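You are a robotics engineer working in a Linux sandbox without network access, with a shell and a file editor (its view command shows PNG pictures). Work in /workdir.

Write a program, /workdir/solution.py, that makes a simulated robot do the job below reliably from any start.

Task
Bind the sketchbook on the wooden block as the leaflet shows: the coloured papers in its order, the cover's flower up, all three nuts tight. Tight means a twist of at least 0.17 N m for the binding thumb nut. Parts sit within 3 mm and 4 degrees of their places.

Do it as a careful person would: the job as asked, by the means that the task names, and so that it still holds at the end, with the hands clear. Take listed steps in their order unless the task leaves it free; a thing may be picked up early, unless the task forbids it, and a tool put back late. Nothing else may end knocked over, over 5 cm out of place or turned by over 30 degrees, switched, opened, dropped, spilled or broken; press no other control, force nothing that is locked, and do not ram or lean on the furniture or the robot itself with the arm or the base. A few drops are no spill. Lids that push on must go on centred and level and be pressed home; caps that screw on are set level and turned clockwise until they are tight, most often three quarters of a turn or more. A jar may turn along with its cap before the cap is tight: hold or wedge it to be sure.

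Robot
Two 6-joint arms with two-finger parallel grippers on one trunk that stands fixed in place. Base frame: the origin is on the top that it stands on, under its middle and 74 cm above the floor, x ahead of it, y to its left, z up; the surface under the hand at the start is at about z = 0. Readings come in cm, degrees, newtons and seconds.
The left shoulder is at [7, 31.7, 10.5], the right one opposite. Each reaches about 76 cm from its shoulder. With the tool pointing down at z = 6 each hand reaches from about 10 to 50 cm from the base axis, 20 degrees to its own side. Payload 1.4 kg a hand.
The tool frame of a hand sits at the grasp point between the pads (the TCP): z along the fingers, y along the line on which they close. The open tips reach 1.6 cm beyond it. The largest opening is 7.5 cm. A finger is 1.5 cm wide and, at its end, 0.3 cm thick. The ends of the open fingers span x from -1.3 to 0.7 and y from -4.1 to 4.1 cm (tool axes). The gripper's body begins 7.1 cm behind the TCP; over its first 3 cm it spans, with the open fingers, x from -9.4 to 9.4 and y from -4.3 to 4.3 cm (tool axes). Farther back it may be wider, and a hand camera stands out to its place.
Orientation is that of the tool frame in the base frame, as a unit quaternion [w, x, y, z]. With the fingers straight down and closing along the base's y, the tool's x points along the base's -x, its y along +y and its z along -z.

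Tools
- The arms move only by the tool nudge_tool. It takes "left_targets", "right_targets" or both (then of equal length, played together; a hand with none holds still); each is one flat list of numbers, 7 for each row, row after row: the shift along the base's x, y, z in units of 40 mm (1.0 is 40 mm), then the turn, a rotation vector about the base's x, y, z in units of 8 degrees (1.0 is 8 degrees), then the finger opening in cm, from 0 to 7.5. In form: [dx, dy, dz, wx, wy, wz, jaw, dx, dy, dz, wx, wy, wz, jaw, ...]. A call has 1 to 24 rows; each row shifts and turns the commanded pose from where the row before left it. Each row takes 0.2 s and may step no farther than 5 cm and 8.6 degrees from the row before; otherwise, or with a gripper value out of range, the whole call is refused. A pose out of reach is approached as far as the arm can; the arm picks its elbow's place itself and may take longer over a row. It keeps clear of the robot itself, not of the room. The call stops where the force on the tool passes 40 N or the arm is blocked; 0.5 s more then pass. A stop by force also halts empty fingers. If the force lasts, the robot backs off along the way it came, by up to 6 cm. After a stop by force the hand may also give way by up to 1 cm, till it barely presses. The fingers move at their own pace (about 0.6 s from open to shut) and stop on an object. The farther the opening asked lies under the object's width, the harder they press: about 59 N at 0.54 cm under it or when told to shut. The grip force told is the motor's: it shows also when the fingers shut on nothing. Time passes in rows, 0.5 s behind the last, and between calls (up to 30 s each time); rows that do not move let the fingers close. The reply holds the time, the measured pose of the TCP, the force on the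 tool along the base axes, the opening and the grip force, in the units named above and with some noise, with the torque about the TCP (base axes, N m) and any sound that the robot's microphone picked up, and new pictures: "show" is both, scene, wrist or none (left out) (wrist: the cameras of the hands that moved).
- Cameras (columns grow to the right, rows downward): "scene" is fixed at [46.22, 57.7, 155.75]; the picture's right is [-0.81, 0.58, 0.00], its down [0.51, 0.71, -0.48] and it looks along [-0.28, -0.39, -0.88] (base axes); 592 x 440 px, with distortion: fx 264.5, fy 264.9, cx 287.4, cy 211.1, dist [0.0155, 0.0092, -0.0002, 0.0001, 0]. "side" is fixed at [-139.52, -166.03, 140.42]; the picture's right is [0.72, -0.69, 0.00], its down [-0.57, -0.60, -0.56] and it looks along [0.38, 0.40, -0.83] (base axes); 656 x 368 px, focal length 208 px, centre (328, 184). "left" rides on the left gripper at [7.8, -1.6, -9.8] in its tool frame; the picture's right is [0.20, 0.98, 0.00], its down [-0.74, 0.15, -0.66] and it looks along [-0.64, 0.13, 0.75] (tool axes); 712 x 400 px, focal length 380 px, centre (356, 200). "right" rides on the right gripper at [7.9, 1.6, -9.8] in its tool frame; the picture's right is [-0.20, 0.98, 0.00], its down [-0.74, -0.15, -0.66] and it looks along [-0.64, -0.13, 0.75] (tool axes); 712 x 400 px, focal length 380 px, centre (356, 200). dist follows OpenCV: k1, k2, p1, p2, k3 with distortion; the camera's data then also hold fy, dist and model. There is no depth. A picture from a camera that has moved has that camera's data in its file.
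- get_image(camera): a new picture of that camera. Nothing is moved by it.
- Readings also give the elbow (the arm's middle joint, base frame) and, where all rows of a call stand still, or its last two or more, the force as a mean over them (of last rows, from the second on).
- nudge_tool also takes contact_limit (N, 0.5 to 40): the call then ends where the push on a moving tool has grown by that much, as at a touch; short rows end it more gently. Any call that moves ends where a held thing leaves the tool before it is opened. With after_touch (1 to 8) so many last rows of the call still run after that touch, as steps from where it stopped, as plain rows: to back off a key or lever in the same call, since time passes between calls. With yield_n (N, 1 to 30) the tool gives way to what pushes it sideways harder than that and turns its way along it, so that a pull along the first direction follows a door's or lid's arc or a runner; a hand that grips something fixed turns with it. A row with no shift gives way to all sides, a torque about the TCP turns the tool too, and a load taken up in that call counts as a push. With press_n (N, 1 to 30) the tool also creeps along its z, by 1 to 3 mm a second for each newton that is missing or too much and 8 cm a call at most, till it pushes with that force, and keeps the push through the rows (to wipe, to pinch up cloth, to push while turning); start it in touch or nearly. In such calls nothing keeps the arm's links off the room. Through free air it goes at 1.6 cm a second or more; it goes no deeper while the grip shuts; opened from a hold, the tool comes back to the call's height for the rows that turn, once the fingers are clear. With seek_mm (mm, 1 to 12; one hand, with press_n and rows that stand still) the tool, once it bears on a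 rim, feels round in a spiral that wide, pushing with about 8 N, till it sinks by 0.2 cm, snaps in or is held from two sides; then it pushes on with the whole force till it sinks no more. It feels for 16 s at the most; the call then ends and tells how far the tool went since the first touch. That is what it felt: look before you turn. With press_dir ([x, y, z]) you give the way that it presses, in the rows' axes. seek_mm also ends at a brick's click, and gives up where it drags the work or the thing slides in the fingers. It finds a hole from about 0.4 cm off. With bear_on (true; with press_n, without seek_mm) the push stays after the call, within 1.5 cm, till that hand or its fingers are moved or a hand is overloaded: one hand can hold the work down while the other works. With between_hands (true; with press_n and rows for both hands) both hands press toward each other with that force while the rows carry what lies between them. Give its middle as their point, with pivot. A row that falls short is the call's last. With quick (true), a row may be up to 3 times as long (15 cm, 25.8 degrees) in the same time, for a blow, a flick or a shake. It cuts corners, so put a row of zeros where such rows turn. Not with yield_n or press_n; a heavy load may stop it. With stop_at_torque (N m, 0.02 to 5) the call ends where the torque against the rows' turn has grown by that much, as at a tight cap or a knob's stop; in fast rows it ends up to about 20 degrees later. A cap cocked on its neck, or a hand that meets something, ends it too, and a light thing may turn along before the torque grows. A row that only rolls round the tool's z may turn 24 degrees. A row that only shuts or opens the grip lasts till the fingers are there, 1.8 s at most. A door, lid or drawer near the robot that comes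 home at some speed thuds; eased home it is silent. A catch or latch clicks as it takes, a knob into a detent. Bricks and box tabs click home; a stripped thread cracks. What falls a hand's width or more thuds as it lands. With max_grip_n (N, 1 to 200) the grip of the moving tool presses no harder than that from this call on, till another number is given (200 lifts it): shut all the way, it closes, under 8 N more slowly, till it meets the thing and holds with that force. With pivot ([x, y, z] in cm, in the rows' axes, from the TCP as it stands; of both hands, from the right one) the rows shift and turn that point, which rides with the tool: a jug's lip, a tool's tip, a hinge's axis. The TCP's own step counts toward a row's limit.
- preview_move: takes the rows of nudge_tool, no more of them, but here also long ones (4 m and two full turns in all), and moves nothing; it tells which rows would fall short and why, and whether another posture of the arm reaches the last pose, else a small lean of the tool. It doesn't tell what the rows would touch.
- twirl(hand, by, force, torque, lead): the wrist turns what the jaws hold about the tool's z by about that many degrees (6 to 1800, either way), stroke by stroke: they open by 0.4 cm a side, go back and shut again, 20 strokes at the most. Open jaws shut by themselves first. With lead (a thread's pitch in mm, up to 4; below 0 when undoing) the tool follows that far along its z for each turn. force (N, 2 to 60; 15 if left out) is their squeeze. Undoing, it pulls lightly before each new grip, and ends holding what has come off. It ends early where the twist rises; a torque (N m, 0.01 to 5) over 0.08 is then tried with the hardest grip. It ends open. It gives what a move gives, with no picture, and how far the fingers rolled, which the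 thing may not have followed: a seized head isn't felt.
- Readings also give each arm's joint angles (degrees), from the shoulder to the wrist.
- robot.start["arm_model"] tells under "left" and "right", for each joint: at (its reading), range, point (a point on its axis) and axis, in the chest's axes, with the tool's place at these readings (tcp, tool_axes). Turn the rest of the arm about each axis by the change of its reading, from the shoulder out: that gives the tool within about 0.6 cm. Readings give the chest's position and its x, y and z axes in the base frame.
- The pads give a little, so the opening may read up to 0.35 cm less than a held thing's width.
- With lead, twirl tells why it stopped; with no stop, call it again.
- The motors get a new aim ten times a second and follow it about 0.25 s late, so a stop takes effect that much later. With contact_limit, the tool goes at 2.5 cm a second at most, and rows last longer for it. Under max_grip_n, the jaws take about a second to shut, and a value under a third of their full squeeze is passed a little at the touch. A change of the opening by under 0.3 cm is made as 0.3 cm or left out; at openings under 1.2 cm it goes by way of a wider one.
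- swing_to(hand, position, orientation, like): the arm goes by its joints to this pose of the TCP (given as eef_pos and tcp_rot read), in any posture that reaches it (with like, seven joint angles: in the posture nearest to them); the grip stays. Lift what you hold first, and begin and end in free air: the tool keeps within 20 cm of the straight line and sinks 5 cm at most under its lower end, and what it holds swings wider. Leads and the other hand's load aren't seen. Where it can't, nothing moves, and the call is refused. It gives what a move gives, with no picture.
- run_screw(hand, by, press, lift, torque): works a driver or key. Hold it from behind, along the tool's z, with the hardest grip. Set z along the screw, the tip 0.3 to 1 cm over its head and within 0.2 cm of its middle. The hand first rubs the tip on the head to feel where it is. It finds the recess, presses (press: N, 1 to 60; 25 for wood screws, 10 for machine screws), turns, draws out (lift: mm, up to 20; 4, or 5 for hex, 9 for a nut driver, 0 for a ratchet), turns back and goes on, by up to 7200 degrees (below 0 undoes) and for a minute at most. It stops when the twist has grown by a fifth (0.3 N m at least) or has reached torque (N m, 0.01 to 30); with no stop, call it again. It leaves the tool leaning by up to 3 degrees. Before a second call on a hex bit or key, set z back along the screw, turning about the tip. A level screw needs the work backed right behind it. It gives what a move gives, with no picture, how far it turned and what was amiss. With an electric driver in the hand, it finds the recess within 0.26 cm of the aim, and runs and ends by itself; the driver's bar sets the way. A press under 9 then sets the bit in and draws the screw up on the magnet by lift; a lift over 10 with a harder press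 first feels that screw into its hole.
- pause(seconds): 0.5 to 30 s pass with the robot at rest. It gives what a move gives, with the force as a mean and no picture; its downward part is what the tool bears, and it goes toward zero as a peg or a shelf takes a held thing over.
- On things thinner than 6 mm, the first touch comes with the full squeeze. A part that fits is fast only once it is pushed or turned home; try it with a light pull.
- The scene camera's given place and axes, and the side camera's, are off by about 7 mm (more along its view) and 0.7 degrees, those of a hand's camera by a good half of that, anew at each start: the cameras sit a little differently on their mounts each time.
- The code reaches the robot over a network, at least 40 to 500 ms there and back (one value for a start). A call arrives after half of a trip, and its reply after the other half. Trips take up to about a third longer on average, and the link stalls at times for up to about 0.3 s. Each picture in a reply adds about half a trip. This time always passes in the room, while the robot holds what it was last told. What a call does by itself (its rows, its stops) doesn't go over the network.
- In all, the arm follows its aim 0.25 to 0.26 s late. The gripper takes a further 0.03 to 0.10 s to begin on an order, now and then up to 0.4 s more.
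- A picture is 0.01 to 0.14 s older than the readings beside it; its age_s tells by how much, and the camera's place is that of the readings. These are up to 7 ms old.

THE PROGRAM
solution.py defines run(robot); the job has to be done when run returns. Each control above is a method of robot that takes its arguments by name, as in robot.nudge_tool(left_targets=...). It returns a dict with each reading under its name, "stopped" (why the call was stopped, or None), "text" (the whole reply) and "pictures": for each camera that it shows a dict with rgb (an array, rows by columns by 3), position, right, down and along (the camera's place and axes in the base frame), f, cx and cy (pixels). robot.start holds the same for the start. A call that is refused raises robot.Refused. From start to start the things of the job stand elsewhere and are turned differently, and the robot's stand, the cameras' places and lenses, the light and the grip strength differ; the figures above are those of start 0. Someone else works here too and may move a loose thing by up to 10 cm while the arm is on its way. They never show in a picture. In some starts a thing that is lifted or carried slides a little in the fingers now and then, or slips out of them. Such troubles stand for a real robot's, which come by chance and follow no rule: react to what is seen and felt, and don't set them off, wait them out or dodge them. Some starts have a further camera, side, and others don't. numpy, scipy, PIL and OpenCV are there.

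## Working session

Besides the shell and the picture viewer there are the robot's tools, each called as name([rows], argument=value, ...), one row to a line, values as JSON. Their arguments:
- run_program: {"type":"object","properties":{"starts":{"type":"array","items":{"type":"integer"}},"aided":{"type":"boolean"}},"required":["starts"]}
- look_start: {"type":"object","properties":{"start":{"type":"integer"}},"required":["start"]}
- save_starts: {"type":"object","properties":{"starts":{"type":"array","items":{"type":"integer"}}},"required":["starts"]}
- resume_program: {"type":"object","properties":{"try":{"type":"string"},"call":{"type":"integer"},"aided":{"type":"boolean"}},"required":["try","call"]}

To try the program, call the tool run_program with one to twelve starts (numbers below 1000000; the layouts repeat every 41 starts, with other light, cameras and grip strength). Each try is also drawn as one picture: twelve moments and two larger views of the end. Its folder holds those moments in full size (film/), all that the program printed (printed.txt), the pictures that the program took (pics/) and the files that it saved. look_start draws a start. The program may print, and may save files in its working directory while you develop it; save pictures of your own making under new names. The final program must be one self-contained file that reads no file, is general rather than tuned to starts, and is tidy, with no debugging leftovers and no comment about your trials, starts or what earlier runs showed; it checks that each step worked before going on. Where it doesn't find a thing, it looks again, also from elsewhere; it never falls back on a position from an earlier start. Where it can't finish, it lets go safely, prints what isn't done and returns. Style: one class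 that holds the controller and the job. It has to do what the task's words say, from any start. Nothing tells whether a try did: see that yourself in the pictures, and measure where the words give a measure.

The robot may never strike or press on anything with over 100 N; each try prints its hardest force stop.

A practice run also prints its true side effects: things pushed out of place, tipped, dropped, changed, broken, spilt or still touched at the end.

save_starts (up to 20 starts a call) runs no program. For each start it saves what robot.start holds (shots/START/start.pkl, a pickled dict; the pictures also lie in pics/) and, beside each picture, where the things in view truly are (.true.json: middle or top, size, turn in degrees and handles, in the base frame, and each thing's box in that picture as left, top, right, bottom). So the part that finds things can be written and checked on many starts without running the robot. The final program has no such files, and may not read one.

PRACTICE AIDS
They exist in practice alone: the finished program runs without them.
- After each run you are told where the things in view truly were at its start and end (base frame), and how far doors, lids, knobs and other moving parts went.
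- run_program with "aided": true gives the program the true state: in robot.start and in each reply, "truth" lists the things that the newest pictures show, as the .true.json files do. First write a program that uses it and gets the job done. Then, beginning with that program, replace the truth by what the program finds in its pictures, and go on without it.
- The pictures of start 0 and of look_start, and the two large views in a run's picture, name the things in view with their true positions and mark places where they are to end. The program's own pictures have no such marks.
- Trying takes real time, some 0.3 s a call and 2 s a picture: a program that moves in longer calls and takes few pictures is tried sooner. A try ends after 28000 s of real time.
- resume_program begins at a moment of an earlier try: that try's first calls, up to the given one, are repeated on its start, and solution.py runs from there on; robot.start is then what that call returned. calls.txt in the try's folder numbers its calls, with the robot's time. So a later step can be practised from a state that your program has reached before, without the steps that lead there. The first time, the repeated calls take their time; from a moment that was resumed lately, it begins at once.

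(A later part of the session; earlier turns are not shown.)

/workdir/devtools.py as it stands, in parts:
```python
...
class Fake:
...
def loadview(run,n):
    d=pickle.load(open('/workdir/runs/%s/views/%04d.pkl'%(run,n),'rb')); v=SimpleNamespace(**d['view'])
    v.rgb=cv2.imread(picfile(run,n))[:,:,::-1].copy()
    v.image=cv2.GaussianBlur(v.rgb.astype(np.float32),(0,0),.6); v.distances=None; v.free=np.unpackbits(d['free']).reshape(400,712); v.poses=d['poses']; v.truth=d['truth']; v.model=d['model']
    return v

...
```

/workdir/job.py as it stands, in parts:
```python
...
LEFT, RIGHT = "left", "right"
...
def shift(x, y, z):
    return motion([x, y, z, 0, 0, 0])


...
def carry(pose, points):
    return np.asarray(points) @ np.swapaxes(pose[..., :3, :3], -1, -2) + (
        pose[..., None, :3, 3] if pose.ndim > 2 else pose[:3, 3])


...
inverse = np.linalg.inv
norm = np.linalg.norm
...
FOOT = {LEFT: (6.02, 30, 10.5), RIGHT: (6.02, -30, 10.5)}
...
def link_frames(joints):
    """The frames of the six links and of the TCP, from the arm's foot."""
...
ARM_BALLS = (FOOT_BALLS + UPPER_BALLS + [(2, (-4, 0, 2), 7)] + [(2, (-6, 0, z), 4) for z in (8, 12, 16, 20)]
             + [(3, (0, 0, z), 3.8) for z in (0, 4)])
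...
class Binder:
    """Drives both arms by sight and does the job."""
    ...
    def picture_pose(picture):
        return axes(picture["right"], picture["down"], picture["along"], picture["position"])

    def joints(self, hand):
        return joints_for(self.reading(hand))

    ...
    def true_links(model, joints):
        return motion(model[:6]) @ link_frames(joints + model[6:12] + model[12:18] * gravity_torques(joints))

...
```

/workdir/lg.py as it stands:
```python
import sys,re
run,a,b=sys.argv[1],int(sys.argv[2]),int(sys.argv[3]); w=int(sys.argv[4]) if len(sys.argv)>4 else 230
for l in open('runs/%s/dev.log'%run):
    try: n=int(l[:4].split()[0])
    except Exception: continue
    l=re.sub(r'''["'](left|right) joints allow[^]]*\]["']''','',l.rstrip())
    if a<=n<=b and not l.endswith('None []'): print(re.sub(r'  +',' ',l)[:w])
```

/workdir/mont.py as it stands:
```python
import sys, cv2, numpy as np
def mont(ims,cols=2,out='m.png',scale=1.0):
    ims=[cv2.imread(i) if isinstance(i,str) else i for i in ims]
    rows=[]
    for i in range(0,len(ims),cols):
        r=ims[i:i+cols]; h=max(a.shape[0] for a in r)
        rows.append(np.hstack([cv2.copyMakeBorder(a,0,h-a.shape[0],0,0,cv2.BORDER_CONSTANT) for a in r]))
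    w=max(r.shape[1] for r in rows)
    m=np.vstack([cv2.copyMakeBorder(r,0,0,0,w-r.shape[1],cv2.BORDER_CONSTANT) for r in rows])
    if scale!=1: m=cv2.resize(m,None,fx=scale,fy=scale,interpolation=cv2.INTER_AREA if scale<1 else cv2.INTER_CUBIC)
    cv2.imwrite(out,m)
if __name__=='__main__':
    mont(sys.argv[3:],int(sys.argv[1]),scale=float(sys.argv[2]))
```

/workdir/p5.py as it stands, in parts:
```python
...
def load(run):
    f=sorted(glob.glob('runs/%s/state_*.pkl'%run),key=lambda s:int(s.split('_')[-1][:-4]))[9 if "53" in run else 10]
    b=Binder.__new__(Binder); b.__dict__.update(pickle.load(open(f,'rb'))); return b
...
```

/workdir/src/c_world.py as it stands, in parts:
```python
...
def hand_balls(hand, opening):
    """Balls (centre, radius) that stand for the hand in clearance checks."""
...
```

View /workdir/m.png

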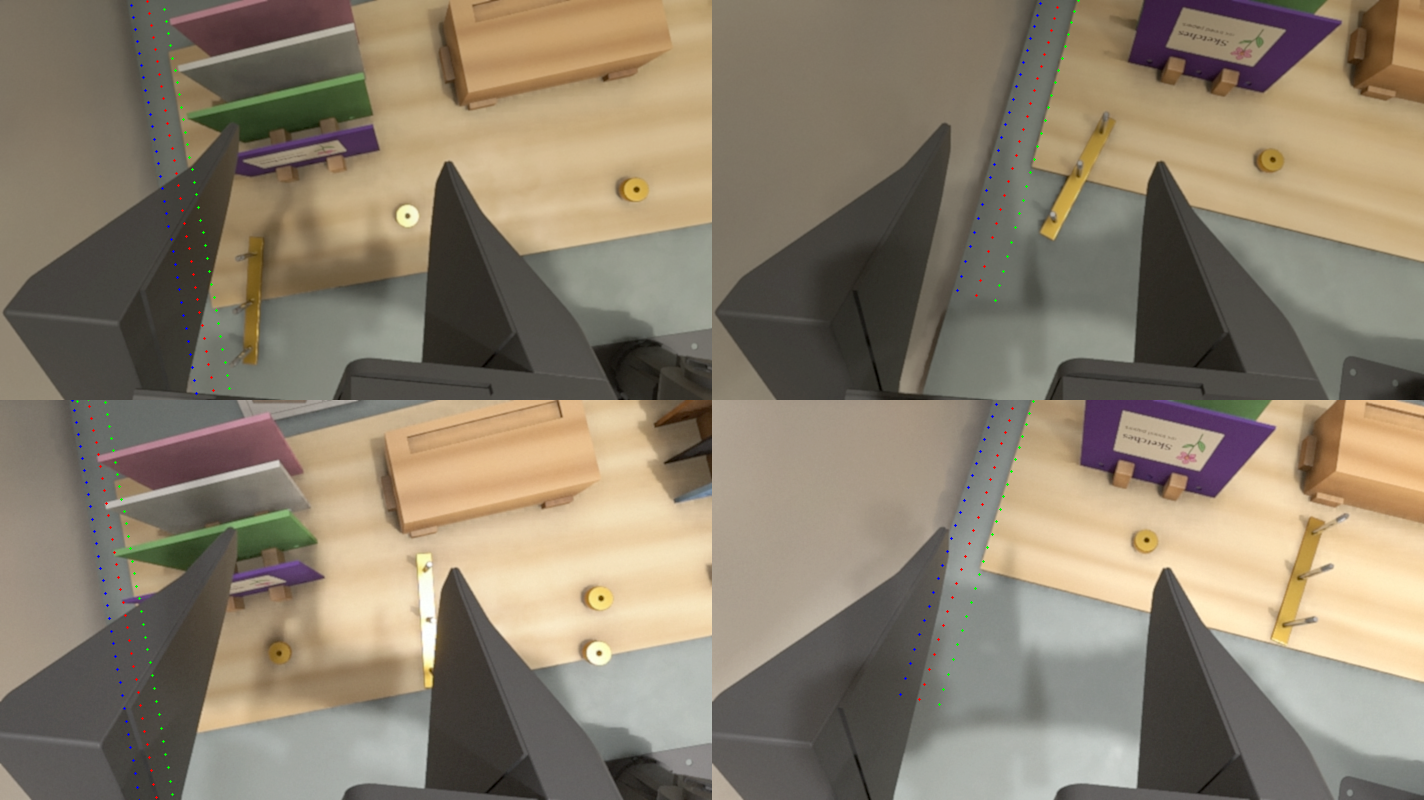

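```bash
cd /workdir && python3 - <<'EOF'
from devtools import *
from mont import mont
s=pickle.load(open('runs/019_start83/state_39.pkl','rb'))
q=np.array([69,38,59,80,1,-7.])
L=Binder.true_links(s['model'][LEFT],q); print(s['model'][LEFT][:6],s['model'][LEFT][6:18])
for k in range(7): print(k,L[k][:3,3],L[k][:3,0])
# views of the left arm from the right camera
run='019_start85'
ns=sorted(int(f[:4]) for f in os.listdir('runs/%s/views'%run))
print([(n,loadview(run,n).hand[0]) for n in ns[10:40]])
EOF
ls shots | head -50 | tr '\n' ' '
```

```text
[-35.67  -4.01  10.63   0.    -0.01   0.  ] [ 0.    0.24  0.15 -1.85  0.18  0.02 -0.    0.02  0.05  0.5   0.6   0.37]
0 [-35.67  -4.01  10.63] [0.36 0.93 0.01]
1 [-34.96  -2.14  10.64] [ 0.29  0.73 -0.62]
2 [-29.37  13.19  31.4 ] [-0.04 -0.13 -0.99]
3 [-20.43  36.62  34.12] [-0.36 -0.93 -0.07]
4 [-20.14  37.1   26.74] [-0.36 -0.93 -0.07]
5 [-20.14  37.1   26.74] [-0.24 -0.97 -0.08]
6 [-20.88  34.04   9.83] [-0.24 -0.97 -0.08]
[(23, 'l'), (25, 'l'), (29, 'r'), (31, 'r'), (33, 'r'), (35, 'r'), (38, 'r'), (42, 'l'), (44, 'l'), (52, 'l'), (54, 'l'), (56, 'l'), (57, 'l'), (59, 'l'), (61, 'l'), (63, 'l'), (65, 'l'), (67, 'l'), (69, 'l'), (73, 'l'), (76, 'l'), (85, 'r'), (95, 'l'), (97, 'l'), (99, 'l'), (100, 'l'), (102, 'l'), (104, 'l'), (106, 'l'), (108, 'l')]
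0 1 10 11 12 13 14 15 16 17 18 19 2 20 21 22 23 24 25 26 27 28 29 3 30 31 32 33 34 35 36 37 38 39 4 40 41 42 43 5 6 7 8 9 
```

```bash
cd /workdir && cat > armv.py <<'EOF'
from devtools import *
res=[]
for k in range(44):
    st=pickle.load(open('shots/%d/start.pkl'%k,'rb')); b=Binder(Fake(st))
    for c in ('scene','side'):
        if c not in st['pictures']: continue
        p=st['pictures'][c]; M=Binder.picture_pose(p)
        for h in FOOT:
            L=shift(*FOOT[h])@link_frames(b.joints(h)); w=L[4][:3,3]; d=w-M[:3,3]; l=carry(inverse(M),w); u=l[:2]/l[2]*p['f']+[p['cx'],p['cy']]
            side=abs(d@L[3][:3,1])/norm(d)
            if (u>30).all() and u[0]<2*p['cx']-30 and u[1]<2*p['cy']-30: res.append((p['f']/norm(d)*side**2,k,c,h,p,M,L,u,norm(d)))
res.sort(key=lambda r:-r[0]); out=[]
for sc,k,c,h,p,M,L,u,d in res[:6]:
    print(k,c,h,sc)
    s=600/(50*p['f']/d); crop=cv2.warpAffine(p['rgb'][:,:,::-1].copy(),np.array([[s,0,300-s*u[0]],[0,s,300-s*u[1]]]),(600,600),flags=cv2.INTER_CUBIC)
    crop=(255*(crop/255.)**.6).astype(np.uint8).copy()
    bs=[(carry(L[l],np.array(q,float)),r) for l,q,r in ARM_BALLS[10:]]+[(carry(L[6],x[:3]),x[3]) for x in hand_balls(h,7.5) if x[3]>1.9]
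    for q,r in bs:
        l=carry(inverse(M),q); uu=l[:2]/l[2]*p['f']+[p['cx'],p['cy']]
        cv2.circle(crop,tuple(int(t) for t in (uu-u)*s+300),int(r*p['f']/l[2]*s),(0,0,255),1)
    out.append(crop)
cv2.imwrite('m.png',np.vstack([np.hstack(out[:3]),np.hstack(out[3:])]))
EOF
python3 armv.py
```

```text
37 side right 1.2814924098843214
34 side right 1.260313061439058
26 side right 1.2005555868100095
35 side right 1.1503938488138943
41 side right 1.1223917264802998
14 side left 1.1144585490642083
```

View /workdir/m.png

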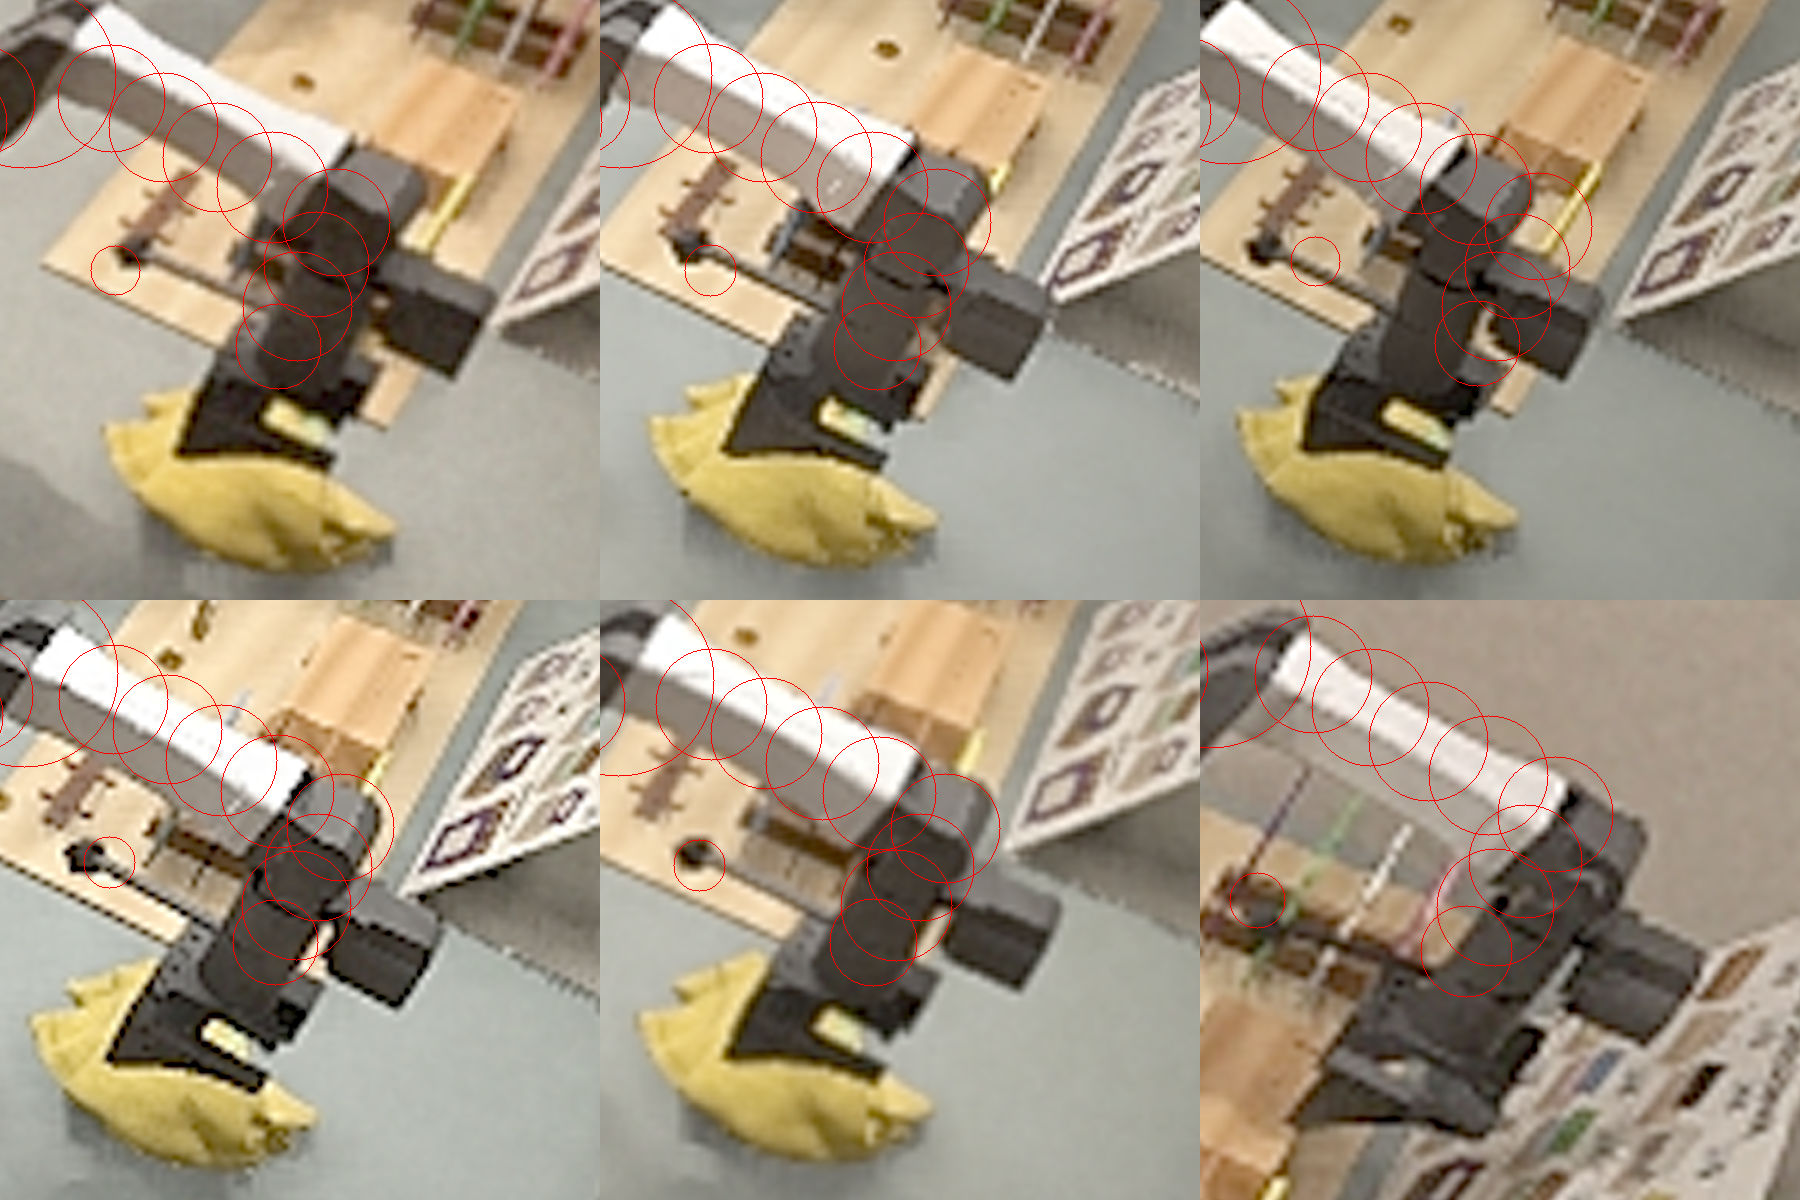

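```bash
cd /workdir && python3 lg.py 019_start89 274 290 200; echo; python3 lg.py 019_start90 238 248 200; echo;  python3 lg.py 019_start84 528 546 200
```

```text
275 line right [ -6.3 -26.9 27.27] err [-0.09 0.01 -0.27 | -0.14 0.40 -0.09] F[2. 1. 2.] T[-0.03 0.05 0.02] w2.64 room 20
278 line right [ -3.45 -23.11 25.69] err [0.05 0.03 0.10 | 0.36 -0.27 -0.24] F[-1. -1. -1.] T[-0.01 -0.02 0.01] w2.64 room 20
279 jaws right 0 F[-2. -2. -1.] T[ 0. -0.05 -0.01] w0.42 g 51.6
280 jaws left 2.6 F[-0. 0. -1.] T[0. 0. 0.04] w2.64 g 0.1
281 step left [-4.29 0.50 1.26 | 0.00 0.00 0.00] went [-4.18 0.21 1.39 | -0.04 -0.75 -0.43] F[ 1. -0. -0.] T[-0.06 -0.01 -0.05] w2.64
281 route left 1 vias to [ 29. -1. 88. 65. -26. -99.] 1.1s
283 !! nudge_tool None ["left hand out of reach, approached as far as the arm can: row 3 (row 3: the arm can't take that pose from this posture; short by 1.6 cm and 3.0 degrees)", ]
283 route left 1 vias to [ 29. -1. 88. 65. -26. -99.] 7.5s
284 !! nudge_tool None ['left hand out of reach, approached as far as the arm can: row 11 (row 11: joint 4 at its end (1 is at the shoulder); short by 0.8 cm and 3.0 degrees)', ]
284 route left 1 vias to [ 29. -1. 88. 65. -26. -99.] 9.4s
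285 !! nudge_tool None ['left hand out of reach, approached as far as the arm can: row 1 (row 1: joint 4 at its end (1 is at the shoulder); short by 0.9 cm and 4.0 degrees)', ]
285 TROUBLE the left arm did not get to its place
285 route right 0 vias to [ 44. 5. 108. -3. 10. 98.] 0.0s
287 line right [ -3.52 -23.19 25.8 ] err [0.07 -0.06 -0.02 | -0.02 0.15 -0.02] F[ 0. 1. -0.] T[-0.01 -0.02 -0.06] w0.42 room 20
287 route left 1 vias to [ 29. -1. 88. 65. -26. -99.] 0.8s
288 !! nudge_tool None ['left hand out of reach, approached as far as the arm can: row 1 (row 1: joint 4 at its end (1 is at the shoulder); short by 1.3 cm and 6.0 degrees)', ]
288 route left 1 vias to [ 29. -1. 88. 65. -26. -99.] 7.6s
289 !! nudge_tool None ['left hand out of reach, approached as far as the arm can: row 1 (row 1: joint 4 at its end (1 is at the shoulder); short by 1.1 cm and 6.0 degrees)', ]
289 route left 1 vias to [ 29. -1. 88. 65. -26. -99.] 9.7s
290 !! nudge_tool None ['left hand out of reach, approached as far as the arm can: row 1 (row 1: joint 4 at its end (1 is at the shoulder); short by 1.3 cm and 6.0 degrees)', ]
290 TROUBLE the left arm did not get to its place
290 route right 0 vias to [ 44. 5. 108. -3. 10. 98.] 0.0s

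238 locate right 0.92 290 [0.02 -0.05 -0.00 | 0.00 -0.08 -0.14]
238 sight pink paper 0.98 207 at [-2.10 -16.34 24.06 | -5.25 19.23 29.26] d [-0.01 -0.22 0.06 | -0.28 -0.33 -0.26] truth [ -2. -16.3 24. ] y-60 t20
238 route right 1 vias to [ 43. -8. 117. -1. 10. 98.] 0.1s
240 line right [ -6.52 -27.31 27.4 ] err [-0.00 0.06 -0.10 | -0.03 -0.02 -0.14] F[-1. -1. -0.] T[ 0.03 0.01 -0.02] w2.64 room 20
241 line right [ -3.64 -23.53 25.83] err [0.02 -0.11 -0.15 | -0.45 0.06 0.03] F[-2. -2. -0.] T[-0.01 0.06 -0.01] w2.64 room 20
242 jaws right 0 F[-1. -2. 0.] T[0.07 0.13 0.05] w0.42 g 56.9
243 jaws left 2.6 F[-0. 1. 0.] T[-0.01 0.09 0. ] w2.61 g 0.0
244 step left [-4.29 0.52 1.24 | 0.00 0.00 0.00] went [-4.17 0.33 1.57 | 0.12 -1.37 0.08] F[ 2. 1. -2.] T[-0.03 -0.05 -0.01] w2.61
244 route left 1 vias to [ 28. -1. 89. 64. -24. -100.] 0.1s
245 !! nudge_tool None ["left hand out of reach, approached as far as the arm can: row 9 (row 9: the arm can't take that pose from this posture; short by 0.6 cm and 1.0 degrees)", ]
245 route left 0 vias to [ 28. -1. 89. 64. -24. -100.] 0.1s
248 line left [ 1.96 3.39 25.83] err [-0.01 -0.00 0.01 | -0.23 -0.00 0.15] F[-2. -1. -2.] T[ 0.04 0.01 -0.02] w2.61 room 18

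528 locate left 0.76 242 [0.07 0.01 0.05 | 0.08 0.03 0.12]
528 sight strip 0.98 192 at [-15.52 -26.99 2.21 | 0.26 -1.27 0.00] d [0.00 -0.03 -0.03 | -0.04 -0.39 0.03] truth [-15.5 -27. 2.2] y-90 t0
532 line left [-15.55 -28.02 3.63] err [0.17 -0.16 0.06 | -0.38 -0.30 0.38] F[-2. 2. -1.] T[-0.04 -0.01 -0.04] w3.80 room 42
533 jaws left 0 F[ 1. -1. -0.] T[ 0. 0. -0.04] w2.06 g 58.0
534 step left [0.00 0.00 4.00 | 0.00 0.00 0.00] went [-0.05 -0.19 3.88 | 0.00 -0.02 -0.16] F[-1. 0. -2.] T[-0.02 -0.04 0. ] w2.06
534 route left 1 vias to [ 2. 18. 78. 78. -10. 90.] 0.0s
535 !! nudge_tool None ['left hand out of reach, approached as far as the arm can: row 4 (row 4: the arm would meet the other arm; short by 2.4 cm and 4.0 degrees)', ]
535 route left 1 vias to [ 2. 18. 78. 78. -10. 90.] 0.0s
536 !! nudge_tool None ['left hand out of reach, approached as far as the arm can: row 1 (row 1: the arm would meet the other arm; short by 2.0 cm and 1.0 degrees)', ]
536 route left 1 vias to [ 2. 18. 78. 78. -10. 90.] 0.1s
537 !! nudge_tool None ['left hand out of reach, approached as far as the arm can: row 1 (row 1: the arm would meet the other arm; short by 2.3 cm and 3.0 degrees)', ]
537 TROUBLE the left arm did not get to its place
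537 route left 1 vias to [ 2. 18. 78. 78. -10. 90.] 0.1s
538 !! nudge_tool None ['left hand out of reach, approached as far as the arm can: row 1 (row 1: the arm would meet the other arm; short by 2.3 cm and 2.0 degrees)', ]
538 route left 1 vias to [ 2. 18. 78. 78. -10. 90.] 0.0s
539 !! nudge_tool None ['left hand out of reach, approached as far as the arm can: row 1 (row 1: the arm would meet the other arm; short by 2.5 cm and 2.0 degrees)', ]
539 route left 1 vias to [ 2. 18. 78. 78. -10. 90.] 0.1s
540 !! nudge_tool None ['left hand out of reach, approached as far as the arm can: row 1 (row 1: the arm would meet the other arm; short by 2.4 cm and 2.0 degrees)', ]
540 TROUBLE the left arm did not get to its place
540 route left 1 vias to [ 2. 18. 78. 78. -10. 90.] 0.0s
541 !! nudge_tool None ['left hand out of reach, approached as far as the arm can: row 1 (row 1: the arm would meet the other arm; short by 2.5 cm and 2.0 degrees)', ]
541 route left 1 vias to [ 2. 18. 78. 78. -10. 90.] 0.1s
542 !! nudge_tool None ['left hand out of reach, approached as far as the arm can: row 1 (row 1: the arm would meet the other arm; short by 2.1 cm and 3.0 degrees)', ]
542 route left 1 vias to [ 2. 18. 78. 78. -10. 90.] 0.1s
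544 line left [ 2.76 -1.21 14.3 ] err [-0.12 -0.08 -0.13 | -0.25 0.41 -0.02] F[ 3. -1. 1.] T[ 0.06 0.03 -0.01] w2.06 room 10
545 locate left 0.92 338 [0.08 -0.07 0.04 | 0.21 0.12 -0.23]
545 sight strip 0.96 109 at [2.78 -0.18 12.67 | -0.32 -5.42 0.25] d [0.21 0.04 -0.03 | -0.29 -1.94 0.22] truth [ 2.7 -0.1 12.6] y-90 t3
546 step left [-0.07 0.07 -0.86 | 0.32 1.43 0.03] went [-0.07 0.29 -0.83 | 0.05 1.04 -0.09] F[-1. -0. -1.] T[ 0.02 -0.02 0. ] w2.06
```

```bash
cd /workdir && python3 lg.py 019_start82 40 75 220; echo; python3 lg.py 019_start92 284 303 220; echo; grep -n -B12 -A10 "TROUBLE the front" runs/019_start84/dev.log | grep -v "joints allow.*\]\"\]$" | cut -c1-200
```

```text
 40 jaws left 2.6 F[0. 1. 0.] T[ 0. -0.01 -0.01] w2.63 g 0.0
 40 route left 0 vias to [ 60. 10. 99. 56. -20. 56.] 0.0s
 42 locate left 0.89 555 [-0.09 0.04 -0.02 | 0.11 0.15 0.18]
 42 sight bar 0.93 407 at [-12.24 24.72 1.34 | 0.03 0.60 -1.06] d [-0.02 -0.01 -0.00 | -0.37 0.56 -0.17] truth [-12.2 24.7 3.5] y89 t0
 45 line left [-13.79 24.75 6.6 ] err [-0.01 0.04 0.01 | 0.08 -0.05 -0.01] F[1. 2. 1.] T[ 0. 0.01 -0.02] w2.63 room 38
 46 locate left 0.91 451 [0.10 -0.01 -0.07 | -0.10 0.03 -0.14]
 46 sight bar 0.95 415 at [-12.24 24.72 1.33 | 0.05 0.74 -1.01] d [-0.01 -0.00 -0.01 | 0.02 0.14 0.05] truth [-12.2 24.7 3.5] y89 t0
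 50 line left [-12.88 24.73 4.59] err [0.01 0.16 -0.03 | 0.16 0.11 0.06] F[-2. -2. -1.] T[ 0.01 0. -0.01] w2.63 room 42
 51 jaws left 0 F[ 0. -1. 1.] T[-0.05 0. 0. ] w0.48 g 58.9
 52 TROUBLE the bar slipped out of the left hand
 53 jaws left 1.0 F[-0. 0. -0.] T[ 0.01 -0.01 -0.03] w1.00 g 0.1
 54 jaws left 7.5 F[ 2. 0. -0.] T[-0.01 -0.02 -0.01] w7.50 g 0.1
 54 route left 0 vias to [ 70. 0. 82. 85. -40. -90.] 0.1s
 56 locate left 0.94 918 [0.07 -0.03 -0.05 | -0.06 -0.05 -0.19]
 56 route left 0 vias to [100. 20. 70. 85. -50. -85.] 0.0s
 58 locate left 0.90 433 [-0.04 -0.10 0.04 | 0.10 -0.10 0.13]
 58 detect 2 4s [('bar', '[-12.25 24.94 1.40 | 0.57 0.12 1.37]')] truth [-12.2 24.9 3.5] y91 t0
 59 jaws left 2.6 F[-0. -2. -1.] T[0.02 0.02 0.01] w2.61 g 0.0
 59 route left 0 vias to [ 60. 9. 100. 56. -20. 54.] 0.1s
 62 locate left 0.87 531 [-0.01 -0.02 -0.03 | 0.01 0.15 0.16]
 62 sight bar 0.94 409 at [-12.24 24.92 1.35 | 0.05 0.64 1.20] d [0.01 -0.02 -0.05 | -0.53 0.51 -0.17] truth [-12.2 24.9 3.5] y91 t0
 64 line left [-13.79 24.88 6.61] err [-0.01 0.05 -0.10 | 0.04 0.01 -0.39] F[-2. -2. -0.] T[ 0.02 -0.02 -0.05] w2.61 room 39
 65 locate left 0.89 426 [-0.04 0.02 0.02 | 0.05 0.00 -0.04]
 65 sight bar 0.94 409 at [-12.24 24.92 1.34 | 0.05 0.79 1.25] d [-0.00 -0.00 -0.01 | 0.00 0.15 0.06] truth [-12.2 24.9 3.5] y91 t0
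 69 line left [-12.87 24.9 4.6 ] err [0.02 0.03 -0.01 | -0.04 0.01 0.17] F[0. 1. 3.] T[-0.11 -0.14 0.03] w2.60 room 43
 70 jaws left 0 F[ 1. -0. 3.] T[ 0.15 -0.07 0.06] w0.48 g 59.3
 71 step left [0.00 0.00 4.00 | 0.00 0.00 0.00] went [-0.17 -0.09 3.79 | -0.24 0.35 -0.06] F[-0. 1. -2.] T[ 0.01 -0.02 0.06] w0.47
 71 route left 2 vias to [ 7. 8. 97. 48. -3. 4.] 0.2s
 74 locate left 0.98 197 [-0.01 -0.02 -0.05 | -0.07 -0.21 -0.19]
 74 sight bar 0.94 357 at [2.44 -0.00 9.01 | -0.05 0.07 -0.81] d [-0.09 -0.02 -0.03 | -0.52 -0.22 -0.36] truth [ 2.5 0. 11.2] y89 t0
 75 step left [0.25 -0.00 -1.63 | 0.04 -0.07 0.81] went [0.29 0.02 -1.54 | 0.22 0.23 0.63] F[-1. 0. 0.] T[0. 0.02 0. ] w0.47

284 jaws right 1.2 F[ 0. 1. -0.] T[-0.05 0. 0.01] w1.23 g 0.2
285 through right 3 err [0.05 0.12 -0.06 | 0.88 -0.18 0.17] F[ 1. 2. -1.] T[ 0.08 -0.01 0. ] w1.23 g 0.1
285 route right 1 vias to [ 25. -25. 120. 15. 0. 90.] 0.1s
287 sight pink paper 1.00 202 at [-2.14 -0.16 7.52 | -0.17 0.14 0.69] d [-0.04 -0.16 0.07 | -0.17 0.14 0.69] truth [-2.1 -0.2 7.4] y-89 t0
287 MARK pink paper t 503.8
288 jaws left 2.6 F[-1. -2. -2.] T[ 0.05 -0.05 -0.02] w2.62 g 0.1
288 route left 0 vias to [ -4. 1. 98. 79. -34. 85.] 0.1s
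291 locate left 0.92 550 [0.00 0.12 -0.02 | 0.09 0.00 0.04]
291 sight blue paper 0.99 245 at [-7.19 -25.51 6.81 | 0.06 89.84 -0.04] d [0.01 -0.01 0.01 | 0.01 -0.16 -0.06] truth [ -7.2 -25.5 6.8] y90 t90
293 line left [ -7.2 -19.71 11.11] err [-0.05 -0.05 -0.08 | -0.04 0.24 -0.17] F[ 1. -0. 0.] T[ 0.02 -0.01 -0.03] w2.62 room 24
294 jaws left 0 F[-1. 1. 0.] T[ 0.03 -0.02 -0.02] w0.42 g 54.5
295 !! nudge_tool stopped in row 15 (left hand): the held thing left the tool; the commanded pose is now the measured one []
295 TROUBLE the blue paper slipped out of the left hand
296 jaws left 1.0 F[ 0. -0. -1.] T[0.04 0. 0.01] w1.00 g 0.0
297 jaws left 2.6 F[ 0. -1. -1.] T[ 0.02 -0.02 -0.02] w2.60 g 0.0
297 route left 0 vias to [ -4. 1. 98. 79. -34. 85.] 0.0s
299 locate left 0.57 338 NO [0.00 0.00 0.00 | 0.00 0.00 0.00]
299 sight blue paper 0.27 65 at [-7.18 -25.50 6.80 | -0.09 89.33 0.07] d [0.02 0.00 -0.00 | -0.01 -0.67 0.10] truth [-12.5 -21.2 3.2] y72 t165
299 TROUBLE the blue paper is not in its rack
300 jaws left 2.6 F[-1. 0. -1.] T[ 0.03 -0.01 -0.02] w2.60 g 0.1
300 route left 0 vias to [ -4. 1. 98. 79. -34. 85.] 0.0s
302 locate left 0.56 330 NO [0.00 0.00 0.00 | 0.00 0.00 0.00]
302 sight blue paper 0.26 62 at [-7.15 -25.49 6.80 | -0.07 88.92 0.05] d [0.05 0.01 -0.00 | -0.01 -1.08 0.08] truth [-12.5 -21.2 3.2] y72 t165
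302 TROUBLE the blue paper is not in its rack
303 jaws left 2.6 F[-1. 0. -0.] T[ 0.04 -0.03 0.04] w2.60 g 0.1
303 route left 0 vias to [ -4. 1. 98. 79. -34. 85.] 0.0s

781-463  jaws left 2.6 F[-0. -0. -1.] T[0.01 0.02 0.  ] w2.58 g 0.0
782-463  route left 0 vias to [ 28.   3.  96.  61.  31. -58.] 0.0s
784-465 locate left 0.93 329  [0.06 0.03 0.02 | -0.16 -0.01 0.06]
785-465 sight front cover 0.97 204 at [-7.21 25.51 6.80 | 127.20 0.01 -127.31] d [-0.01 0.01 0.00 | -0.02 0.05 0.03] truth [-7.2 25.5  6.8] y90 t90
788-467  line left [-7.2  19.71 11.1 ] err [0.01 -0.01 -0.10 | -0.10 0.29 -0.19] F[0. 0. 0.] T[ 0.01  0.06 -0.02] w2.58 room 40
790-468  jaws left 0 F[ 2. -0.  1.] T[ 0.03 -0.04  0.02] w0.20 g 57.7
792:469 TROUBLE the front cover slipped out of the left hand
794-470  jaws left 1.0 F[-0. -1.  1.] T[-0.01  0.03 -0.01] w0.99 g 0.1
796-471  jaws left 2.6 F[-1.  0. -1.] T[-0.02 -0.02  0.  ] w2.61 g 0.1
797-471  route left 1 vias to [ 28.   3.  96.  61.  31. -58.] 0.0s
800-473  line left [-7.2  16.55 15.61] err [-0.01 -0.09 -0.09 | -0.15 0.37 -0.24] F[-1. -1. -2.] T[ 0.   -0.06  0.03] w2.61 room 27
801-474 locate left 0.94 353  [0.00 -0.06 0.08 | -0.10 -0.07 -0.13]
802-474 sight front cover 0.99 224 at [-7.21 25.51 6.80 | 127.21 0.01 -127.29] d [-0.01 0.01 -0.00 | -0.02 0.03 0.03] truth [-7.2 25.4  6.8] y90 t90
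```

```bash
cd /workdir && grep -n "left the tool" runs/019_*/dev.log | cut -c1-120; python3 lg.py 019_start82 75 100 220; echo; python3 lg.py 019_start91 500 600 200 | grep -v "route\|locate" | head -60
```

```text
runs/019_start84/dev.log:791:469   !! nudge_tool stopped in row 6 (left hand): the held thing left the tool; the command
runs/019_start92/dev.log:502:295   !! nudge_tool stopped in row 15 (left hand): the held thing left the tool; the comman
 75 step left [0.25 -0.00 -1.63 | 0.04 -0.07 0.81] went [0.29 0.02 -1.54 | 0.22 0.23 0.63] F[-1. 0. 0.] T[0. 0.02 0. ] w0.47
 76 locate left 0.99 138 [-0.02 0.09 0.01 | -0.03 0.01 0.14]
 76 sight bar 0.94 356 at [2.67 0.18 7.42 | 0.24 0.15 0.10] d [-0.02 0.04 -0.05 | 0.11 -0.17 0.13] truth [2.7 0.1 9.6] y90 t0
 77 step left [0.02 -0.11 -0.03 | -0.17 -0.11 -0.07] went [-0.01 -0.10 -0.13 | -0.13 -0.11 0.09] F[ 1. 0. -0.] T[ 0.01 0.02 -0.03] w0.47
 78 locate left 1.00 133 [0.01 0.01 -0.02 | 0.02 0.00 0.04]
 78 sight bar 0.96 363 at [2.71 0.09 7.32 | 0.18 -0.01 0.30] d [0.04 0.00 0.06 | 0.05 -0.05 0.08] truth [2.8 0.1 9.5] y90 t0
 79 locate left 0.99 134 [0.00 0.00 0.01 | -0.01 -0.00 -0.01]
 79 sight bar 0.97 365 at [2.70 0.09 7.32 | 0.16 -0.02 0.28] d [-0.01 -0.00 -0.01 | -0.00 -0.00 -0.00] truth [2.8 0.1 9.5] y90 t0
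 80 step left [-0.01 -0.08 -0.79 | -0.16 0.02 -0.28] went [0.02 -0.00 -0.68 | 0.00 -0.11 0.00] F[ 0. -0. 0.] T[-0.05 0.02 -0.01] w0.47
 81 locate left 0.93 142 [-0.01 -0.01 0.02 | 0.07 -0.02 -0.03]
 81 sight bar 0.96 361 at [2.71 0.05 6.65 | 0.14 0.01 0.22] d [-0.01 -0.03 -0.01 | -0.10 0.16 -0.03] truth [2.8 0. 8.8] y90 t0
 82 step left [-0.01 -0.03 -0.08 | -0.10 -0.01 -0.15] went [0.00 0.02 -0.16 | -0.35 0.32 -0.08] F[-2. -0. -1.] T[0.01 0.03 0. ] w0.47
 83 locate left 0.93 139 [-0.03 -0.03 -0.02 | -0.01 -0.00 -0.11]
 83 sight bar 0.96 361 at [2.69 -0.02 6.47 | -0.14 0.21 0.07] d [0.02 -0.00 0.00 | 0.08 -0.13 0.03] truth [2.8 0. 8.6] y90 t0
 84 step left [0.00 0.00 -0.90 | 0.00 0.00 0.00] went [0.01 -0.06 -0.35 | 0.13 -0.69 0.03] F[-3. 0. 15.] T[-0.08 0.05 -0.06] w0.48
 85 jaws left 2.6 F[-1. 0. -1.] T[ 0. -0.02 -0.01] w2.57 g 0.0
 86 step left [-1.74 -0.02 3.60 | 0.00 0.00 0.00] went [-1.47 -0.09 2.62 | -0.03 -0.01 0.11] F[ 1. -1. -2.] T[ 0. -0.04 0. ] w2.57
 87 locate left 0.63 268 [0.07 -0.00 -0.03 | -0.08 0.07 -0.04]
 87 sight bar 0.50 157 at [2.57 -0.26 5.89 | -0.48 4.29 -0.51] d [-0.13 -0.26 0.01 | -0.48 4.29 -0.51] truth [-0.3 0. 6.2] y90 t91
 87 TROUBLE the bar does not sit in its groove
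 88 jaws left 7.5 F[-2. -0. -1.] T[0. 0.01 0.01] w7.46 g 0.1
 88 route left 0 vias to [-20. -20. 102. 85. 40. 90.] 0.0s
 90 locate left 0.93 409 [-0.05 -0.01 0.00 | 0.10 -0.05 0.11]
 90 route left 0 vias to [ 20. 0. 82. 85. -40. -90.] 0.1s
 93 locate left 0.95 964 [0.02 -0.07 0.02 | 0.06 0.04 -0.18]
 93 detect 2 7s [('bar', None)] truth [-0.3 0. 6.2] y90 t91
 93 route left 0 vias to [-30. -20. 102. 80. 0. -30.] 0.0s
 95 locate left 0.96 916 [-0.04 -0.00 0.01 | 0.07 0.05 0.06]
 95 route left 0 vias to [ 45. 0. 82. 85. -40. -90.] 0.0s
 97 locate left 0.93 898 [0.01 0.03 0.01 | 0.02 -0.05 -0.08]
 97 detect 4 11s [('bar', None)] truth [-0.3 0. 6.2] y90 t91
 97 route left 0 vias to [ 30. -20. 102. 75. 0. 30.] 0.0s
 99 locate left 0.85 672 [-0.05 -0.00 0.00 | -0.14 -0.05 0.12]
 99 route left 0 vias to [15. 10. 72. 85. 40. 90.] 0.0s

500 step left [0.15 -0.01 -0.00 | -0.00 0.00 -0.24] went [0.16 -0.00 -0.41 | 0.17 0.13 -0.34] F[ 1. -1. 1.] T[0. 0. 0.01] w2.06
502 sight strip 0.95 123 at [2.66 -0.09 10.00 | 0.40 -3.87 -0.07] d [-0.03 -0.06 -0.02 | 0.25 -0.08 0.16] truth [ 2.6 0. 10. ] y-90 t1
503 jaws left 3.2 F[3. 0. 1.] T[-0.02 0.03 0. ] w3.16 g 0.1
504 step left [-0.10 0.48 2.96 | 0.00 0.00 0.00] went [-0.01 0.43 3.09 | -0.06 -0.46 0.36] F[-2. -1. -1.] T[-0.04 -0.03 -0.03] w3.16
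507 jaws left 7.5 F[ 0. 1. -1.] T[0.02 0.01 0.01] w7.48 g 0.0
508 sight bar 1.00 69 at [2.70 -0.10 5.88 | 0.00 0.00 0.15] d [-0.00 -0.10 0.00 | 0.00 0.00 0.15] truth [ 2.7 -0.1 8. ] y90 t0
508 sight strip 0.98 225 at [2.65 -0.07 9.84 | -0.07 -0.01 0.12] d [-0.02 0.03 0.09 | -0.07 -0.01 0.12] truth [2.6 0. 9.7] y-90 t0
508 MARK lay_strip t 765.2
509 jaws left 4.2 F[-2. -1. -2.] T[ 0.01 -0.05 -0.01] w4.18 g 0.1
512 sight nut 1 0.99 71 at [-10.36 10.94 1.43 | 0.03 0.04 -45.00] d [0.06 -0.05 -0.07 | 0.04 0.03 0.00] truth [-21.8 7.8 1. ] y106 t44 [-10.4 11. 1.5] y63 t0
514 line left [-11.01 11.58 4.82] err [0.09 -0.01 0.03 | 0.09 -0.22 -0.07] F[-1. 0. 1.] T[ 0. 0. -0.03] w4.18 room 35
515 sight nut 1 0.99 71 at [-10.40 10.95 1.46 | 0.08 0.01 -45.00] d [-0.03 0.01 0.03 | 0.03 -0.04 -0.00] truth [-21.8 7.8 1. ] y106 t44 [-10.4 11. 1.5] y63 t0
519 line left [-10.67 11.22 2.71] err [-0.05 -0.10 -0.02 | 0.02 0.17 -0.11] F[-2. 4. 7.] T[-0.62 -0.32 -0.15] w4.18 room 39
520 jaws left 0 F[-2. 2. 7.] T[-0.31 -0.28 -0.08] w2.18 g 20.4
521 step left [0.00 0.00 4.00 | 0.00 0.00 0.00] went [0.64 0.55 3.76 | 1.39 -0.82 0.17] F[-0. -0. -1.] T[-0.01 -0.01 -0.02] w2.16
523 sight nut 1 0.97 39 at [2.65 -0.33 13.25 | -0.22 -0.07 39.89] d [0.12 -0.26 0.10 | 0.09 -0.34 0.00] truth [-21.8 7.8 1. ] y106 t44 [ 2.7 -0.2 13.2] y152 t0
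524 step left [0.04 0.23 -1.07 | 0.19 0.14 0.13] went [-0.03 0.16 -0.99 | -0.04 0.35 0.24] F[3. 1. 1.] T[-0.02 0.03 -0.03] w2.16
525 sight nut 1 0.97 39 at [2.60 -0.31 12.20 | -0.34 0.43 40.03] d [-0.03 -0.01 0.01 | -0.21 0.02 0.00] truth [-21.8 7.8 1. ] y106 t44 [ 2.6 -0.2 12.1] y152 t1
526 step left [0.06 0.14 -0.01 | 0.32 -0.20 0.00] went [0.15 0.15 0.02 | 0.58 -0.29 0.16] F[3. 1. 1.] T[-0.03 0.02 0. ] w2.16
527 sight nut 1 0.97 39 at [2.76 -0.15 12.22 | 0.00 -0.02 40.24] d [-0.03 -0.03 -0.03 | -0.13 0.06 -0.00] truth [-21.8 7.8 1. ] y106 t44 [ 2.8 -0.1 12.1] y152 t0
528 sight nut 1 0.97 39 at [2.75 -0.19 12.18 | -0.02 0.07 40.26] d [-0.01 -0.01 -0.02 | 0.00 0.04 -0.00] truth [-21.8 7.8 1. ] y106 t44 [ 2.8 -0.1 12.1] y152 t0
529 step left [-0.06 0.09 -0.59 | 0.07 -0.05 -0.26] went [-0.17 0.06 -0.70 | -0.06 0.10 0.11] F[-0. -1. 0.] T[0. 0.04 0.01] w2.16
530 sight nut 1 0.97 38 at [2.57 -0.08 11.60 | -0.10 0.26 40.40] d [0.02 0.02 0.06 | 0.06 -0.00 -0.00] truth [-21.8 7.8 1. ] y106 t44 [ 2.7 -0.1 11.5] y152 t1
531 step left [0.08 -0.02 -0.01 | 0.13 -0.14 -0.27] went [0.06 -0.05 -0.01 | 0.10 -0.20 -0.23] F[-0. -1. -1.] T[0.01 0.04 0.03] w2.16
532 sight nut 1 1.00 40 at [2.66 -0.11 11.64 | -0.07 -0.02 40.13] d [-0.01 0.00 0.02 | -0.04 0.01 -0.00] truth [-21.8 7.8 1. ] y106 t44 [ 2.7 -0.1 11.5] y152 t0
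533 step left [0.00 0.00 -0.80 | 0.00 0.00 0.00] went [0.06 0.06 -0.40 | 0.04 -0.48 0.00] F[ 1. -1. 11.] T[ 0.02 -0.01 -0.02] w2.16
534 through left 14 err [0.13 0.23 0.02 | 0.88 -0.65 0.39] F[0. 1. 7.] T[-0.02 0.06 0.01] w2.16 g 26.1
535 jaws left 3.4 F[-1. 0. 1.] T[0.04 0. 0. ] w3.36 g 0.1
536 sight nut 1 0.49 50 at [2.90 0.65 10.64 | 1.97 -1.65 39.99] d [0.21 0.75 -0.20 | 2.37 -0.86 0.00] truth [-21.8 7.8 1. ] y106 t44 [ 2.9 0.8 10.9] y53 t36
536 TROUBLE the nut 1 did not take to its post
537 step left [0.00 0.00 3.50 | 0.00 0.00 0.00] went [-0.13 -0.02 3.46 | 0.09 -0.07 -0.05] F[-5. -0. -3.] T[-0.02 -0.04 0.02] w3.36
538 jaws left 7.5 F[-3. -0. -1.] T[ 0.01 0.02 -0.01] w7.50 g 0.1
543 detect 2 1s [('nut 1', None)] truth [-21.8 7.8 1. ] y106 t44 [ 2.9 0.8 10.9] y53 t36
547 detect 4 2s [('nut 1', None)] truth [-21.8 7.8 1. ] y106 t44 [ 2.9 0.8 10.9] y53 t36
554 detect 7 3s [('nut 1', None)] truth [-20.6 25.4 1.5] y145 t0 [-21.8 7.8 1. ] y106 t44 [ 2.9 0.8 10.9] y53 t36
565 detect 12 4s [('nut 1', None)] truth [-20.6 25.4 1.5] y145 t0 [-21.8 7.8 1. ] y106 t44 [ 2.9 0.8 10.9] y53 t36
565 TROUBLE the nut 1 was not found
566 jaws left 7.5 F[-0. -2. -1.] T[-0.01 -0.02 0.03] w7.50 g 0.1
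572 detect 2 1s [('nut 1', None)] truth [-21.8 7.8 1. ] y106 t44 [ 2.9 0.8 10.9] y53 t36
576 detect 4 2s [('nut 1', None)] truth [-21.8 7.8 1. ] y106 t44 [ 2.9 0.8 10.9] y53 t36
583 detect 7 3s [('nut 1', None)] truth [-20.6 25.4 1.5] y145 t0 [-21.8 7.8 1. ] y106 t44 [ 2.9 0.8 10.9] y53 t36
594 detect 12 4s [('nut 1', None)] truth [-20.6 25.4 1.5] y145 t0 [-21.8 7.8 1. ] y106 t44 [ 2.9 0.8 10.9] y53 t36
594 TROUBLE the nut 1 was not found
595 jaws left 7.5 F[ 0. -0. -2.] T[-0.01 -0.03 0.03] w7.50 g 0.1
```

```bash
cd /workdir && cat > moved.py <<'EOF'
import pickle,os,sys,glob,numpy as np
# lists things whose true place changed while they were low and not held
for R in sorted(glob.glob('runs/%s_*'%sys.argv[1])):
    if not os.path.exists(R+'/views'): continue
    last={}; out=[]; nuts=[]; handled=set()
    for f in sorted(os.listdir(R+'/views')):
        d=pickle.load(open(R+'/views/'+f,'rb'))
        for t in d['truth'] or []:
            c=np.array(t['centre']); n=t['name']
            if 'nut' in n:
                if c[2]<2.5 and not any(np.linalg.norm(c-k)<.5 for k in nuts):
                    nuts.append(c)
                    if len(nuts)>3: out.append('%s nut new %s'%(f[:4],c))
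                continue
            if n in last and n not in handled and np.linalg.norm(c-last[n])>.35:
                if c[2]>last[n][2]+1.5: handled.add(n)
                else: out.append('%s %s %s->%s'%(f[:4],n,last[n],c))
            last[n]=c
    print(R[5:],'; '.join(out))
EOF
python3 moved.py 019; python3 moved.py 016; python3 moved.py 015
```

```text
019_start82 
019_start83 
019_start84 
019_start85 
019_start87 
019_start88 0097 nut new [24.1 34.   1.5]
019_start89 
019_start90 
019_start91 
019_start92 0299 blue paper block [33.8 13.5  6.8]->[28.5 17.8  3.2]; 0299 spine strip [25.5 12.   2.2]->[24.9 12.8  2.5]
019_start93 
016_start46 
016_start49 
016_start53 
016_start54 
016_start55 
016_start56 0085 nut new [23.9 51.9  1.5]
016_start58 
016_start62 
016_start65 
016_start72 
016_start74 
016_start79 
015_start12 
015_start13 
015_start14 
015_start17 
015_start21 
015_start24 
015_start31 
015_start33 
015_start38 
015_start40 
015_start5 
015_start8 
```

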